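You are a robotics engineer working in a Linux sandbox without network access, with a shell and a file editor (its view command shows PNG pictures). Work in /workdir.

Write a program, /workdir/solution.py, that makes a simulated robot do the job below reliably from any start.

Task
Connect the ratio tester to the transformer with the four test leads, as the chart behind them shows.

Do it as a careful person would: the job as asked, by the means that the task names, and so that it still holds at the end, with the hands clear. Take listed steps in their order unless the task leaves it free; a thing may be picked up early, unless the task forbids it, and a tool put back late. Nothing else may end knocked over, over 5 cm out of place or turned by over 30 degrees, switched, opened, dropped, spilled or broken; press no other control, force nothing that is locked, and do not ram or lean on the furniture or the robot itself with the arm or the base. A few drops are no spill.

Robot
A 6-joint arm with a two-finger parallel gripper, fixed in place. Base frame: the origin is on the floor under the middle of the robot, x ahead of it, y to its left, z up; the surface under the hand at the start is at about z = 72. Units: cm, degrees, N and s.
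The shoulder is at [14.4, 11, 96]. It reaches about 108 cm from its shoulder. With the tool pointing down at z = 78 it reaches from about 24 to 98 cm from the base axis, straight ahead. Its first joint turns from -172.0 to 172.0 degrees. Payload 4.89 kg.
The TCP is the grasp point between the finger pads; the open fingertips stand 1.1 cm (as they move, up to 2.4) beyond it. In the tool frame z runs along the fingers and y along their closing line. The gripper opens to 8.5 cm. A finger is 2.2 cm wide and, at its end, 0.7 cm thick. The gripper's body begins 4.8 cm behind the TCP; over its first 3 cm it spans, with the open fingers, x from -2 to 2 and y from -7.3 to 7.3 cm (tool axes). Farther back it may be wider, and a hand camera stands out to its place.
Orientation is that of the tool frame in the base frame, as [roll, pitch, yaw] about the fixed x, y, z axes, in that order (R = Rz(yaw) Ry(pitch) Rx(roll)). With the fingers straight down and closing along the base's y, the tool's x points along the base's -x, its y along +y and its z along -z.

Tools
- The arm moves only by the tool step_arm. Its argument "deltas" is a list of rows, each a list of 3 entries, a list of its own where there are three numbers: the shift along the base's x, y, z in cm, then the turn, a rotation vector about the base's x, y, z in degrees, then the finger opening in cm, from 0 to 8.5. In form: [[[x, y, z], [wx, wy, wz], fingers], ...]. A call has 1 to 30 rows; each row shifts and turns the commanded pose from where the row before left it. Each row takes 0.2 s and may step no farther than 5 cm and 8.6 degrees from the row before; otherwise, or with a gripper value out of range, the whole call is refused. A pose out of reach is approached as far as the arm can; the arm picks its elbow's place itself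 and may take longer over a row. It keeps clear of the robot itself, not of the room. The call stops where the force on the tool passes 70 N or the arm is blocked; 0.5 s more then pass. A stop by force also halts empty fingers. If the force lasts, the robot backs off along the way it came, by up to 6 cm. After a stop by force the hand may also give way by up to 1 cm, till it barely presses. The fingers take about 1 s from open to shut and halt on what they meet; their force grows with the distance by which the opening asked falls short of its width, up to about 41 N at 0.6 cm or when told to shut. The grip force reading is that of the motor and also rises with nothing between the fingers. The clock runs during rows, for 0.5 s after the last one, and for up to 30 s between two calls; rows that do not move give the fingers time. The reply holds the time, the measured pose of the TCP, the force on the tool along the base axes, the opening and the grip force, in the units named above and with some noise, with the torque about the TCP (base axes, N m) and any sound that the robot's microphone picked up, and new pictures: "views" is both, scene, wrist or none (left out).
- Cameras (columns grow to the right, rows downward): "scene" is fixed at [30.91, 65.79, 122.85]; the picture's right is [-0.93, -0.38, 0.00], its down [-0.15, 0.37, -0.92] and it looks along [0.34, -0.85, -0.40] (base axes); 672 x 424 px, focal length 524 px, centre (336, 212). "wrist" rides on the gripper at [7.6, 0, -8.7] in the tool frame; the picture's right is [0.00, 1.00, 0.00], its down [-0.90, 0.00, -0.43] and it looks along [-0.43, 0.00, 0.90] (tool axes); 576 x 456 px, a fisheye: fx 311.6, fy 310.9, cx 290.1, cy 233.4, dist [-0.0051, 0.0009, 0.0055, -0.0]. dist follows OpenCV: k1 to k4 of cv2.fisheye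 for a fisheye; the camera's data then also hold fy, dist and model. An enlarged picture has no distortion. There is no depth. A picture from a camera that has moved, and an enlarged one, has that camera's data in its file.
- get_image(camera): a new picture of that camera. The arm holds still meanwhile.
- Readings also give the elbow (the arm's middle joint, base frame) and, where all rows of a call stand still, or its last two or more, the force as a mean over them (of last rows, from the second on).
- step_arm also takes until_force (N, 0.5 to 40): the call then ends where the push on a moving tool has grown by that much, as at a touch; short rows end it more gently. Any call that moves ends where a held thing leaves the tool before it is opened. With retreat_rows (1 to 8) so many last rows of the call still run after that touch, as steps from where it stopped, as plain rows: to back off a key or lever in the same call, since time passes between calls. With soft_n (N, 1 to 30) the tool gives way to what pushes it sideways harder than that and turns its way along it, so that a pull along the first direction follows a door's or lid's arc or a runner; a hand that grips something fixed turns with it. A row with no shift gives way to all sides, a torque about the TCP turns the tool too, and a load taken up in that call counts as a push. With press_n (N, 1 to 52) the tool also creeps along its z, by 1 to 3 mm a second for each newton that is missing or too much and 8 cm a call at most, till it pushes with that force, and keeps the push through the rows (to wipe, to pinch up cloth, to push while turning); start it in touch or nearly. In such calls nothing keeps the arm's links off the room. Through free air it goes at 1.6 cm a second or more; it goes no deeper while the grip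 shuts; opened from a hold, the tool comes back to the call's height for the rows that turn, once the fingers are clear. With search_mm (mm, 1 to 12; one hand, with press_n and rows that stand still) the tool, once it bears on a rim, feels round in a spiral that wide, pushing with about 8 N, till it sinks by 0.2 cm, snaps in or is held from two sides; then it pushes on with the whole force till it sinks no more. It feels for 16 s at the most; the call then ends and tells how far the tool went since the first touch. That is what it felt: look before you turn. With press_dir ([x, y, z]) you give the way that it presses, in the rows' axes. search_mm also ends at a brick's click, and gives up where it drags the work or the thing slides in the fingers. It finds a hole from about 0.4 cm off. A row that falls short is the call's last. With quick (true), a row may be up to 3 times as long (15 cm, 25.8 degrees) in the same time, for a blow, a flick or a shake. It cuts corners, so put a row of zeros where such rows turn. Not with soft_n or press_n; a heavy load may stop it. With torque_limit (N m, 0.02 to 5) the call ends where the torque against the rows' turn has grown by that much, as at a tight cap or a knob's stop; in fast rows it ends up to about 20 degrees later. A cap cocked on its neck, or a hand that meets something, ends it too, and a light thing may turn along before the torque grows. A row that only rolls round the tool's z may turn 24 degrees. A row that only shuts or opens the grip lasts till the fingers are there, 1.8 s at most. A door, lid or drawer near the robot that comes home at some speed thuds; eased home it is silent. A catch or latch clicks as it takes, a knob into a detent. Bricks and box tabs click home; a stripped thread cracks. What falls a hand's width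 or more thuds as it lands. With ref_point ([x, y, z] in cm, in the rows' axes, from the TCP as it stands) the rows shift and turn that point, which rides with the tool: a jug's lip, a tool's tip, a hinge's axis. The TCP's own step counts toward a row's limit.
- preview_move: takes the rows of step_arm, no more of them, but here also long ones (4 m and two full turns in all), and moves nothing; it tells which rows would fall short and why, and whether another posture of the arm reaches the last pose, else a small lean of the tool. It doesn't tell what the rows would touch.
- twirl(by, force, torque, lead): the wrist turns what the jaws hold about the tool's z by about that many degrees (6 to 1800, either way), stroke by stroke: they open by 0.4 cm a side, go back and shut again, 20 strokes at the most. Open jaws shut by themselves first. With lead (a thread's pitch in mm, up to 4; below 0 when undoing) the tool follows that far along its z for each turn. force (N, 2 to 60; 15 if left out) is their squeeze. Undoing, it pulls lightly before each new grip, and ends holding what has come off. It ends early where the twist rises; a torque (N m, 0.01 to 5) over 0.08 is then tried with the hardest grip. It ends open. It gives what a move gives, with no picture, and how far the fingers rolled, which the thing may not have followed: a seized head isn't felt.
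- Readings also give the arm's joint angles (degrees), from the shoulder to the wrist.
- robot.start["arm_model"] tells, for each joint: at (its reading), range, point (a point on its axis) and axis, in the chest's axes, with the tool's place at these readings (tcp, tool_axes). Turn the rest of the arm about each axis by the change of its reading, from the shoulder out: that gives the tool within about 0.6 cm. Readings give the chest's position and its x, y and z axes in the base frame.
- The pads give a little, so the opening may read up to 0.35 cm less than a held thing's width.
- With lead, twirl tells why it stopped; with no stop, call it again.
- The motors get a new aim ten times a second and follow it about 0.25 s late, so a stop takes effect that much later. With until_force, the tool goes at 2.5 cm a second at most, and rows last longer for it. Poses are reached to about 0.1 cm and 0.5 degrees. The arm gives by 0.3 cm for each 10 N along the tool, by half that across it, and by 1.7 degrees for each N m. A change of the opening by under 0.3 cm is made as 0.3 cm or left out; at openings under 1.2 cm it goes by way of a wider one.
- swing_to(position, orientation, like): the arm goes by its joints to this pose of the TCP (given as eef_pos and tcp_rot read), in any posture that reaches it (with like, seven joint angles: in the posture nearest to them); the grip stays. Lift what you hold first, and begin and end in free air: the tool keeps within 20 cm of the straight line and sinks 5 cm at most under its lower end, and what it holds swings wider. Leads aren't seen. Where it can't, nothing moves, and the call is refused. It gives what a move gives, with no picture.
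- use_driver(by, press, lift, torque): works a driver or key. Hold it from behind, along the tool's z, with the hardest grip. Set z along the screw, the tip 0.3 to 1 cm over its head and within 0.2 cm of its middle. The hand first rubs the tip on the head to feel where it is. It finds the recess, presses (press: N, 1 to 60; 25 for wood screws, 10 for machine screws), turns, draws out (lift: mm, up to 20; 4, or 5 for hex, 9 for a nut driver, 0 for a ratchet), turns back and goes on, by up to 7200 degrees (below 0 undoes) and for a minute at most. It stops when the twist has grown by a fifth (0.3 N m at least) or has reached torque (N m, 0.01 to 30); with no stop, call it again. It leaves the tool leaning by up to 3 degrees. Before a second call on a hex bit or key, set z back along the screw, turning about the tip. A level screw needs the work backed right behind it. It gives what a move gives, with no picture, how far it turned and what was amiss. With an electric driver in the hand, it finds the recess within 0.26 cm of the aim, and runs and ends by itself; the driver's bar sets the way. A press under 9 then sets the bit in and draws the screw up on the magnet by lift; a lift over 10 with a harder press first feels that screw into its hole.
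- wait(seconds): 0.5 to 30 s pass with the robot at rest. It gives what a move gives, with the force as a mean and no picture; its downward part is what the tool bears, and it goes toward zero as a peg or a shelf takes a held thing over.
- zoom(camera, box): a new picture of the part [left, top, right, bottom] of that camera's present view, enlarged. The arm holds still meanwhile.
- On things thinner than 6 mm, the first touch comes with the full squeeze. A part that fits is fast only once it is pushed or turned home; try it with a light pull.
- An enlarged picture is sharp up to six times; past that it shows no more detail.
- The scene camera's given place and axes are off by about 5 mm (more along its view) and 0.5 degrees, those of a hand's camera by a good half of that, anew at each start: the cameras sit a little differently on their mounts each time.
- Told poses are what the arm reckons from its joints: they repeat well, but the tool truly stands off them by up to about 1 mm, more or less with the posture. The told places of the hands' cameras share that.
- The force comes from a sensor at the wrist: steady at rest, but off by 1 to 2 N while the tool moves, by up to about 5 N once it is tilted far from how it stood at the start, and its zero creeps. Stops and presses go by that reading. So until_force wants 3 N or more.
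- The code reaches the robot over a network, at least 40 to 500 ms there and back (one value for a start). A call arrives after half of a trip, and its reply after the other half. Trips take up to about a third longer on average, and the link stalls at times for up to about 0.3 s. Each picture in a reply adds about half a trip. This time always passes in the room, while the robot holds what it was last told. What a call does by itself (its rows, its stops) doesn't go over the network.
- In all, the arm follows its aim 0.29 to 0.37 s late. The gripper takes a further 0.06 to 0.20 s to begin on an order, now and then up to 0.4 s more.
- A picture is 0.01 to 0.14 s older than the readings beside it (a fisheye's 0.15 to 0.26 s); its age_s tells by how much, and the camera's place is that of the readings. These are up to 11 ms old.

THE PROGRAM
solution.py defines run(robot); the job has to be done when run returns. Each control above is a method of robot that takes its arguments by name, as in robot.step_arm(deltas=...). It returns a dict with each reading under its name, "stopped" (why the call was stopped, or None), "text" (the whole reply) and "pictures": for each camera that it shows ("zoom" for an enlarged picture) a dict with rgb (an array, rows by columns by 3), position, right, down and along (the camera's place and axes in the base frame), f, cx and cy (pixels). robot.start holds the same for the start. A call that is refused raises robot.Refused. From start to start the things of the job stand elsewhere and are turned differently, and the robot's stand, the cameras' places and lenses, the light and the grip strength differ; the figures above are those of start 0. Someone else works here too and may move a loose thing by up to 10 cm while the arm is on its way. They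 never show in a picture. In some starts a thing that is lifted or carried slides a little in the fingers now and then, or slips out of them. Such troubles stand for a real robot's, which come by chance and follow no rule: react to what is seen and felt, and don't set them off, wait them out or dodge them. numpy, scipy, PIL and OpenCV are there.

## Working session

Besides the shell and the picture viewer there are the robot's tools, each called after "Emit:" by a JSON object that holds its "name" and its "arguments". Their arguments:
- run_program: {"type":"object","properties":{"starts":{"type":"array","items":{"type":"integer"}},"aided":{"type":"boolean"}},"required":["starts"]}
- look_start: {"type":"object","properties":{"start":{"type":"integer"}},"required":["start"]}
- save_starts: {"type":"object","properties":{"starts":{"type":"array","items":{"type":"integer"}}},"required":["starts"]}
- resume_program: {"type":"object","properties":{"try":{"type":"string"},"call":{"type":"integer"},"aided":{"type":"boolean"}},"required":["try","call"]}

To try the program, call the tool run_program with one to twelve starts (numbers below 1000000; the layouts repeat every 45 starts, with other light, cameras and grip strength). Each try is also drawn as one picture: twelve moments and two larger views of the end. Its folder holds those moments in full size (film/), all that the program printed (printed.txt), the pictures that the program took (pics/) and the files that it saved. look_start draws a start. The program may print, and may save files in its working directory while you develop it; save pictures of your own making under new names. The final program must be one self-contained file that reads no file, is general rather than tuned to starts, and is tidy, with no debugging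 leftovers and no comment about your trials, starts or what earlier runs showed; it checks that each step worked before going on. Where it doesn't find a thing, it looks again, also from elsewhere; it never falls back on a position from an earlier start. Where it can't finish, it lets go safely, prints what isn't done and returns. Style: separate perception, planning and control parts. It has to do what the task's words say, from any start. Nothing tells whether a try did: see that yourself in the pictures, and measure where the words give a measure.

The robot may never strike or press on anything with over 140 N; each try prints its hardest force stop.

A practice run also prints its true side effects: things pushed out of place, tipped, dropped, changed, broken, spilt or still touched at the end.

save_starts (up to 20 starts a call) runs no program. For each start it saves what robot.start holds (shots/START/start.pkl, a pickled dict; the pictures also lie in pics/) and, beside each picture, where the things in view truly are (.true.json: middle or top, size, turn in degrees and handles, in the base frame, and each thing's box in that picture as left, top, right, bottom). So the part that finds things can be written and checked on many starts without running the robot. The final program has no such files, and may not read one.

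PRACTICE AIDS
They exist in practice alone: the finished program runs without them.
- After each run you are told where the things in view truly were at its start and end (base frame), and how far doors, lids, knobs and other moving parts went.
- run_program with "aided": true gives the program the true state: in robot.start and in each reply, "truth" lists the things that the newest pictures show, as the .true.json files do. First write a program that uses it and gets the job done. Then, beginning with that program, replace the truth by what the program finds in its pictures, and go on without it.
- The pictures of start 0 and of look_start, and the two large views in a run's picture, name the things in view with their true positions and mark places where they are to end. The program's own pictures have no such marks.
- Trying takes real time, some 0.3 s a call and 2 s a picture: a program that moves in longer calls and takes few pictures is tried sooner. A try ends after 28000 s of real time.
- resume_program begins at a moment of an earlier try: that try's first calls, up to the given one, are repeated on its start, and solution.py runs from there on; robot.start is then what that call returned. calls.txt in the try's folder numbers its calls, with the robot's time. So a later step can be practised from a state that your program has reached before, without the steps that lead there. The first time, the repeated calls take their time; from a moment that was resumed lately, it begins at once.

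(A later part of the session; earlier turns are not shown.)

Emit:
{"name": "run_program", "arguments": {"starts": [558350,560016,561682,563348,565014,566680,568346,570012,571678,573344]}}

```text
start 558350: the program ran to its end; ended at 561 s after 369 calls; force stops 0; side effects: none; picture: runs/030_start558350/film.png
truly, at the start (base frame, cm): red test lead middle [39.4, 4.4, 72.2]; red plug middle [49.3, 11.6, 72.6], turned -81.0 degrees; red plug middle [51.1, 0.5, 72.6], turned -81.0 degrees; black test lead middle [39.1, -11.9, 72.2]; black plug middle [49.2, -5.0, 72.6], turned -83.0 degrees; black plug middle [50.6, -16.1, 72.6], turned -83.0 degrees; yellow test lead middle [40.0, -31.8, 72.5]; yellow plug middle [51.9, -22.2, 72.6], turned -79.0 degrees; yellow plug middle [53.9, -33.2, 72.6], turned -79.0 degrees; blue test lead middle [34.7, -36.2, 72.2]; blue plug middle [46.9, -36.3, 72.6], turned -118.0 degrees; blue plug middle [41.7, -46.2, 72.6], turned -118.0 degrees
truly, at the end (base frame, cm): red test lead middle [47.6, -13.7, 75.3]; red plug middle [57.2, -30.6, 77.5], turned -90.0 degrees; red plug middle [57.2, 6.0, 77.5], turned -90.0 degrees; black test lead middle [47.3, -10.6, 73.7]; black plug middle [57.2, 1.0, 77.5], turned -90.0 degrees; black plug middle [57.2, -22.0, 77.5], turned -90.0 degrees; yellow test lead middle [45.7, -24.2, 74.8]; yellow plug middle [57.2, -4.0, 77.5], turned -90.0 degrees; yellow plug middle [57.2, -40.7, 77.5], turned -90.0 degrees; blue test lead middle [45.9, -24.6, 75.5]; blue plug middle [57.2, -36.4, 77.5], turned -90.0 degrees; blue plug middle [57.2, -9.0, 77.5], turned -4.0 degrees
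All four leads are connected.

start 560016: the program ran to its end; ended at 486 s after 316 calls; force stops 0; side effects: none; picture: runs/030_start560016/film.png
truly, at the start (base frame, cm): red test lead middle [55.8, 19.3, 72.2]; red plug middle [68.0, 17.7, 72.6], turned -125.0 degrees; red plug middle [61.6, 8.5, 72.6], turned -125.0 degrees; black test lead middle [55.2, -14.9, 72.3]; black plug middle [62.6, -5.0, 72.6], turned -65.0 degrees; black plug middle [67.4, -15.2, 72.6], turned -63.0 degrees; yellow test lead middle [49.4, -24.1, 72.3]; yellow plug middle [60.1, -17.4, 72.7], turned -83.0 degrees; yellow plug middle [60.5, -28.9, 72.6], turned -87.0 degrees; blue test lead middle [54.5, -41.3, 72.2]; blue plug middle [66.7, -41.5, 72.6], turned -119.0 degrees; blue plug middle [61.4, -51.4, 72.6], turned -118.0 degrees
truly, at the end (base frame, cm): red test lead middle [62.2, -13.9, 75.0]; red plug middle [72.2, -30.6, 77.5], turned -90.0 degrees; red plug middle [72.2, 6.0, 77.5], turned -90.0 degrees; black test lead middle [61.9, -10.5, 73.7]; black plug middle [72.2, 1.0, 77.5], turned -90.0 degrees; black plug middle [72.2, -22.0, 77.5], turned -90.0 degrees; yellow test lead middle [63.0, -22.6, 74.7]; yellow plug middle [72.1, -4.0, 77.5], turned -89.0 degrees; yellow plug middle [72.2, -40.7, 77.5], turned -90.0 degrees; blue test lead middle [61.5, -20.7, 74.8]; blue plug middle [72.2, -36.4, 77.5], turned -90.0 degrees; blue plug middle [72.2, -9.0, 77.5], turned -90.0 degrees
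All four leads are connected.

start 561682: the program ran to its end; ended at 563 s after 352 calls; force stops 0; side effects: none; picture: runs/030_start561682/film.png
truly, at the start (base frame, cm): red test lead middle [48.9, 12.4, 72.2]; red plug middle [60.9, 9.9, 72.6], turned -129.0 degrees; red plug middle [53.9, 1.2, 72.6], turned -129.0 degrees; black test lead middle [47.7, -12.8, 72.2]; black plug middle [58.8, -7.8, 72.6], turned -93.0 degrees; black plug middle [58.2, -19.0, 72.6], turned -93.0 degrees; yellow test lead middle [39.7, -25.1, 72.3]; yellow plug middle [51.6, -25.3, 72.6], turned -116.0 degrees; yellow plug middle [46.8, -35.2, 72.6], turned -119.0 degrees; blue test lead middle [43.8, -55.7, 72.2]; blue plug middle [53.6, -48.3, 72.6], turned -80.0 degrees; blue plug middle [55.5, -59.3, 72.6], turned -80.0 degrees
truly, at the end (base frame, cm): red test lead middle [53.0, -19.3, 75.7]; red plug middle [62.2, -35.6, 77.5], turned -90.0 degrees; red plug middle [62.2, 1.0, 77.5], turned -90.0 degrees; black test lead middle [53.3, -14.1, 73.7]; black plug middle [62.2, -4.0, 77.5], turned -90.0 degrees; black plug middle [62.2, -27.0, 77.5], turned -90.0 degrees; yellow test lead middle [53.2, -28.8, 74.3]; yellow plug middle [62.2, -9.0, 77.5], turned -90.0 degrees; yellow plug middle [62.2, -45.7, 77.5], turned -90.0 degrees; blue test lead middle [52.0, -25.4, 74.7]; blue plug middle [62.2, -41.4, 77.5], turned -90.0 degrees; blue plug middle [62.2, -14.0, 77.5], turned -90.0 degrees
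All four leads are connected.

start 563348: the program ran to its end; ended at 632 s after 365 calls; force stops 0; side effects: none; picture: runs/030_start563348/film.png
truly, at the start (base frame, cm): red test lead middle [47.5, 15.5, 72.2]; red plug middle [59.7, 17.1, 72.6], turned -110.0 degrees; red plug middle [55.9, 6.5, 72.6], turned -110.0 degrees; black test lead middle [42.2, -4.0, 72.2]; black plug middle [53.9, -0.3, 72.6], turned -99.0 degrees; black plug middle [52.1, -11.3, 72.6], turned -99.0 degrees; yellow test lead middle [42.4, -22.8, 72.2]; yellow plug middle [53.5, -17.7, 72.6], turned -93.0 degrees; yellow plug middle [52.9, -28.9, 72.6], turned -93.0 degrees; blue test lead middle [47.2, -43.2, 72.2]; blue plug middle [57.8, -37.0, 72.6], turned -87.0 degrees; blue plug middle [58.4, -48.2, 72.6], turned -87.0 degrees
truly, at the end (base frame, cm): red test lead middle [52.3, -9.2, 74.9]; red plug middle [62.2, -25.6, 77.5], turned -90.0 degrees; red plug middle [62.2, 11.0, 77.5], turned -90.0 degrees; black test lead middle [52.0, -5.8, 73.7]; black plug middle [62.2, 6.0, 77.5], turned -90.0 degrees; black plug middle [62.2, -17.0, 77.5], turned -90.0 degrees; yellow test lead middle [53.4, -17.5, 74.9]; yellow plug middle [62.2, 1.0, 77.5], turned -90.0 degrees; yellow plug middle [62.2, -35.7, 77.5], turned -90.0 degrees; blue test lead middle [51.7, -16.8, 76.8]; blue plug middle [62.2, -31.4, 77.5], turned -90.0 degrees; blue plug middle [62.2, -4.0, 77.5], turned -90.0 degrees
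All four leads are connected.

start 565014: the program ran to its end; ended at 663 s after 362 calls; force stops 0; side effects: none; picture: runs/030_start565014/film.png
truly, at the start (base frame, cm): red test lead middle [62.5, 15.6, 72.2]; red plug middle [74.7, 13.9, 72.6], turned -125.0 degrees; red plug middle [68.2, 4.7, 72.6], turned -125.0 degrees; black test lead middle [46.7, -23.0, 72.2]; black plug middle [55.3, -14.2, 72.6], turned -72.0 degrees; black plug middle [58.8, -24.9, 72.6], turned -72.0 degrees; yellow test lead middle [44.9, -39.3, 72.3]; yellow plug middle [52.4, -29.8, 72.6], turned -64.0 degrees; yellow plug middle [57.3, -40.2, 72.7], turned -66.0 degrees; blue test lead middle [49.8, -49.5, 72.2]; blue plug middle [62.1, -48.4, 72.6], turned -111.0 degrees; blue plug middle [57.7, -58.7, 72.6], turned -113.0 degrees
truly, at the end (base frame, cm): red test lead middle [57.3, -23.9, 75.0]; red plug middle [67.2, -40.6, 77.5], turned -90.0 degrees; red plug middle [67.2, -4.0, 77.5], turned -90.0 degrees; black test lead middle [57.1, -20.7, 73.6]; black plug middle [67.2, -9.0, 77.5], turned -90.0 degrees; black plug middle [67.2, -32.0, 77.5], turned -90.0 degrees; yellow test lead middle [57.9, -32.9, 74.8]; yellow plug middle [67.2, -14.0, 77.5], turned -90.0 degrees; yellow plug middle [67.2, -50.7, 77.5], turned -90.0 degrees; blue test lead middle [56.5, -30.8, 74.8]; blue plug middle [67.2, -46.4, 77.5], turned -90.0 degrees; blue plug middle [67.2, -19.0, 77.5], turned -90.0 degrees
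All four leads are connected.

start 566680: the program ran to its end; ended at 588 s after 340 calls; force stops 0; side effects: none; picture: runs/030_start566680/film.png
truly, at the start (base frame, cm): red test lead middle [47.2, 15.5, 72.2]; red plug middle [59.3, 13.7, 72.6], turned -125.0 degrees; red plug middle [52.9, 4.6, 72.6], turned -125.0 degrees; black test lead middle [41.9, -17.0, 72.4]; black plug middle [51.5, -9.7, 72.7], turned -81.0 degrees; black plug middle [53.7, -20.7, 72.6], turned -79.0 degrees; yellow test lead middle [41.7, -17.2, 72.3]; yellow plug middle [53.9, -14.0, 72.6], turned -101.0 degrees; yellow plug middle [50.6, -24.4, 72.7], turned -101.0 degrees; blue test lead middle [46.8, -43.1, 72.2]; blue plug middle [58.6, -40.0, 72.6], turned -103.0 degrees; blue plug middle [56.1, -50.9, 72.6], turned -103.0 degrees
truly, at the end (base frame, cm): red test lead middle [52.1, -18.9, 75.1]; red plug middle [62.2, -35.6, 77.5], turned -90.0 degrees; red plug middle [62.2, 1.0, 77.5], turned -90.0 degrees; black test lead middle [51.9, -16.3, 74.3]; black plug middle [62.2, -4.0, 77.5], turned -90.0 degrees; black plug middle [62.2, -27.0, 77.5], turned -90.0 degrees; yellow test lead middle [53.8, -27.1, 73.8]; yellow plug middle [62.2, -9.0, 77.5], turned -90.0 degrees; yellow plug middle [62.2, -45.7, 77.5], turned -90.0 degrees; blue test lead middle [51.5, -25.7, 74.8]; blue plug middle [62.2, -41.4, 77.5], turned -90.0 degrees; blue plug middle [62.2, -14.0, 77.5], turned -90.0 degrees
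All four leads are connected.

start 568346: the program ran to its end; ended at 558 s after 333 calls; force stops 0; side effects: none; picture: runs/030_start568346/film.png
truly, at the start (base frame, cm): red test lead middle [40.8, 9.5, 72.2]; red plug middle [54.0, 10.6, 72.6], turned -109.0 degrees; red plug middle [48.2, 2.9, 72.6], turned -100.0 degrees; black test lead middle [42.0, -7.3, 72.2]; black plug middle [54.3, -5.7, 72.6], turned -103.0 degrees; black plug middle [49.5, -15.6, 72.6], turned -114.0 degrees; yellow test lead middle [45.4, -30.8, 72.2]; yellow plug middle [55.5, -23.9, 72.6], turned -83.0 degrees; yellow plug middle [56.9, -35.0, 72.6], turned -83.0 degrees; blue test lead middle [40.9, -48.6, 72.2]; blue plug middle [50.4, -40.9, 72.6], turned -78.0 degrees; blue plug middle [52.7, -51.9, 72.6], turned -78.0 degrees
truly, at the end (base frame, cm): red test lead middle [52.2, -19.2, 75.0]; red plug middle [62.2, -35.6, 77.5], turned -90.0 degrees; red plug middle [62.2, 1.0, 77.5], turned -90.0 degrees; black test lead middle [52.1, -15.6, 73.7]; black plug middle [62.2, -4.0, 77.5], turned -90.0 degrees; black plug middle [62.2, -27.0, 77.5], turned -90.0 degrees; yellow test lead middle [53.5, -27.8, 74.1]; yellow plug middle [62.2, -9.0, 77.5], turned -90.0 degrees; yellow plug middle [62.2, -45.7, 77.5], turned -90.0 degrees; blue test lead middle [51.5, -25.9, 74.8]; blue plug middle [62.2, -41.4, 77.5], turned -90.0 degrees; blue plug middle [62.2, -14.0, 77.5], turned -90.0 degrees
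All four leads are connected.

start 570012: the program ran to its end; ended at 673 s after 360 calls; force stops 0; side effects: none; picture: runs/030_start570012/film.png
truly, at the start (base frame, cm): red test lead middle [53.3, 0.2, 72.3]; red plug middle [62.5, 8.4, 72.6], turned -75.0 degrees; red plug middle [65.4, -2.6, 72.7], turned -73.0 degrees; black test lead middle [57.3, -4.2, 72.4]; black plug middle [68.0, 1.4, 72.6], turned -93.0 degrees; black plug middle [68.2, -9.7, 72.6], turned -91.0 degrees; yellow test lead middle [55.6, -20.3, 72.2]; yellow plug middle [67.7, -20.2, 72.6], turned -119.0 degrees; yellow plug middle [62.6, -30.2, 72.6], turned -117.0 degrees; blue test lead middle [57.7, -33.3, 72.3]; blue plug middle [68.5, -26.0, 72.6], turned -89.0 degrees; blue plug middle [68.6, -37.2, 72.6], turned -89.0 degrees
truly, at the end (base frame, cm): red test lead middle [62.4, -7.0, 74.0]; red plug middle [72.2, 11.0, 77.5], turned -90.0 degrees; red plug middle [72.2, -25.6, 77.5], turned -91.0 degrees; black test lead middle [61.5, -5.7, 73.7]; black plug middle [72.2, 6.0, 77.5], turned -90.0 degrees; black plug middle [72.2, -17.0, 77.5], turned -90.0 degrees; yellow test lead middle [62.6, -16.9, 74.6]; yellow plug middle [72.2, 1.0, 77.5], turned -90.0 degrees; yellow plug middle [72.2, -35.7, 77.5], turned -90.0 degrees; blue test lead middle [62.1, -16.4, 76.0]; blue plug middle [72.2, -31.4, 77.5], turned -90.0 degrees; blue plug middle [72.2, -4.0, 77.5], turned -90.0 degrees
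All four leads are connected.

start 571678: the program ran to its end; ended at 810 s after 453 calls; force stops 0; side effects: none; picture: runs/030_start571678/film.png
truly, at the start (base frame, cm): red test lead middle [57.2, 1.9, 72.2]; red plug middle [68.1, 9.0, 72.6], turned -57.0 degrees; red plug middle [74.1, -0.4, 72.6], turned -57.0 degrees; black test lead middle [49.2, -15.7, 72.2]; black plug middle [59.5, -9.2, 72.6], turned -85.0 degrees; black plug middle [60.5, -20.3, 72.6], turned -85.0 degrees; yellow test lead middle [51.9, -44.5, 72.3]; yellow plug middle [62.5, -38.3, 72.6], turned -87.0 degrees; yellow plug middle [62.9, -49.5, 72.6], turned -86.0 degrees; blue test lead middle [47.2, -54.2, 72.3]; blue plug middle [59.5, -54.0, 72.7], turned -116.0 degrees; blue plug middle [54.4, -64.0, 72.6], turned -118.0 degrees
truly, at the end (base frame, cm): red test lead middle [58.1, -23.5, 75.1]; red plug middle [67.2, -45.6, 77.5], turned -90.0 degrees; red plug middle [67.2, -9.0, 77.5], turned -90.0 degrees; black test lead middle [57.7, -29.6, 73.7]; black plug middle [67.2, -37.0, 77.5], turned -90.0 degrees; black plug middle [67.2, -14.0, 77.5], turned -90.0 degrees; yellow test lead middle [58.2, -37.3, 73.6]; yellow plug middle [67.2, -19.0, 77.5], turned -90.0 degrees; yellow plug middle [67.2, -55.7, 77.5], turned -90.0 degrees; blue test lead middle [57.5, -34.2, 74.5]; blue plug middle [67.2, -51.4, 77.5], turned -90.0 degrees; blue plug middle [67.2, -24.0, 77.5], turned -90.0 degrees
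All four leads are connected.

start 573344: the program ran to its end; ended at 559 s after 334 calls; force stops 0; side effects: none; picture: runs/030_start573344/film.png
truly, at the start (base frame, cm): red test lead middle [49.4, 12.5, 72.2]; red plug middle [61.2, 15.8, 72.6], turned -101.0 degrees; red plug middle [59.0, 4.9, 72.6], turned -101.0 degrees; black test lead middle [46.6, -6.2, 72.2]; black plug middle [58.7, -4.7, 72.6], turned -110.0 degrees; black plug middle [54.8, -15.2, 72.6], turned -110.0 degrees; yellow test lead middle [51.6, -26.0, 72.2]; yellow plug middle [63.5, -23.4, 72.6], turned -105.0 degrees; yellow plug middle [60.6, -34.2, 72.6], turned -105.0 degrees; blue test lead middle [49.6, -54.0, 72.2]; blue plug middle [57.8, -45.0, 72.6], turned -70.0 degrees; blue plug middle [61.7, -55.5, 72.6], turned -70.0 degrees
truly, at the end (base frame, cm): red test lead middle [57.3, -19.2, 75.0]; red plug middle [67.2, -35.6, 77.5], turned -90.0 degrees; red plug middle [67.2, 1.0, 77.5], turned -90.0 degrees; black test lead middle [57.2, -15.6, 73.7]; black plug middle [67.2, -4.0, 77.5], turned -90.0 degrees; black plug middle [67.2, -27.0, 77.5], turned -90.0 degrees; yellow test lead middle [58.5, -27.9, 74.0]; yellow plug middle [67.2, -9.0, 77.5], turned -90.0 degrees; yellow plug middle [67.2, -45.7, 77.5], turned -90.0 degrees; blue test lead middle [56.9, -26.0, 74.7]; blue plug middle [67.2, -41.4, 77.5], turned -90.0 degrees; blue plug middle [67.2, -14.0, 77.5], turned -90.0 degrees
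All four leads are connected.
```

```bash
cd /workdir && ls runs/030_start558350 runs/030_start558350/film; ls runs/030_start558350/pics | grep -v json | tail -12; python - <<'E'
import glob,cv2,numpy as np
rows=[]
for d in ('runs/030_start558350','runs/030_start560016'):
    z=sorted(glob.glob(d+'/pics/*zoom*.png'))[-8:]
    ims=[cv2.resize(cv2.imread(f),(400,400),interpolation=cv2.INTER_AREA) for f in z[:4]]
    for im,f in zip(ims,z): cv2.putText(im,d[-6:]+' '+f.split('/')[-1],(5,20),0,.6,(0,255,0),2)
    rows.append(np.hstack(ims))
cv2.imwrite('dev/out/final_check.png',np.vstack(rows))
E
```

```text
runs/030_start558350:
calls.txt
film
film.png
pics
printed.txt
solution.py

runs/030_start558350/film:
00_0s.png
01_27s.png
02_52s.png
03_82s.png
04_107s.png
05_140s.png
06_185s.png
07_232s.png
08_289s.png
09_362s.png
10_464s.png
11_561s.png
357_zoom.png
362_zoom.png
369_zoom.png
383_zoom.png
388_zoom.png
391_zoom.png
394_zoom.png
398_zoom.png
401_zoom.png
404_zoom.png
407_zoom.png
410_zoom.png
```

View /workdir/runs/030_start558350/film.png

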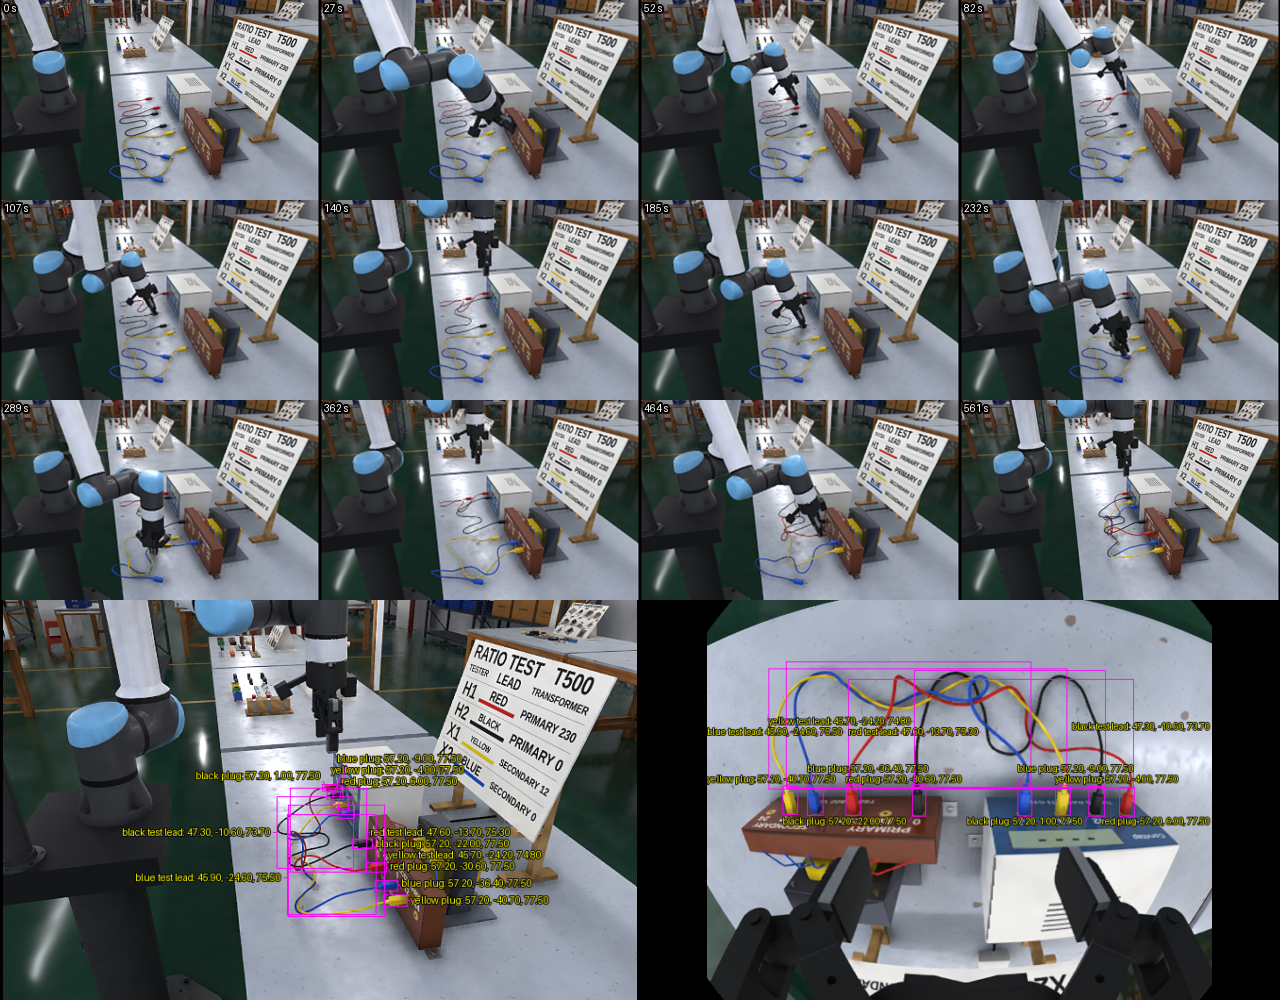

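View /workdir/dev/out/final_check.png

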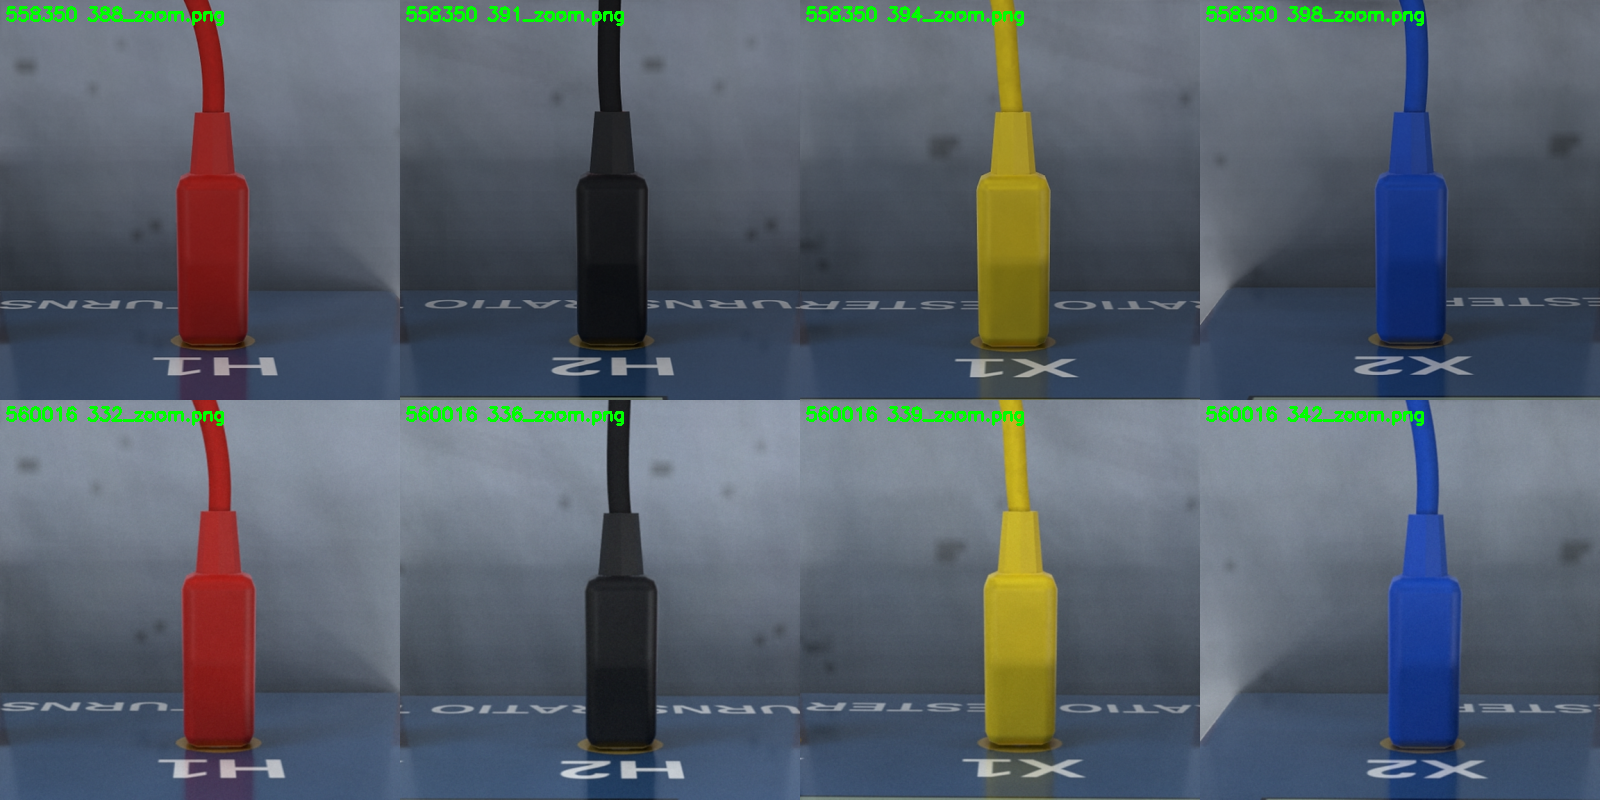

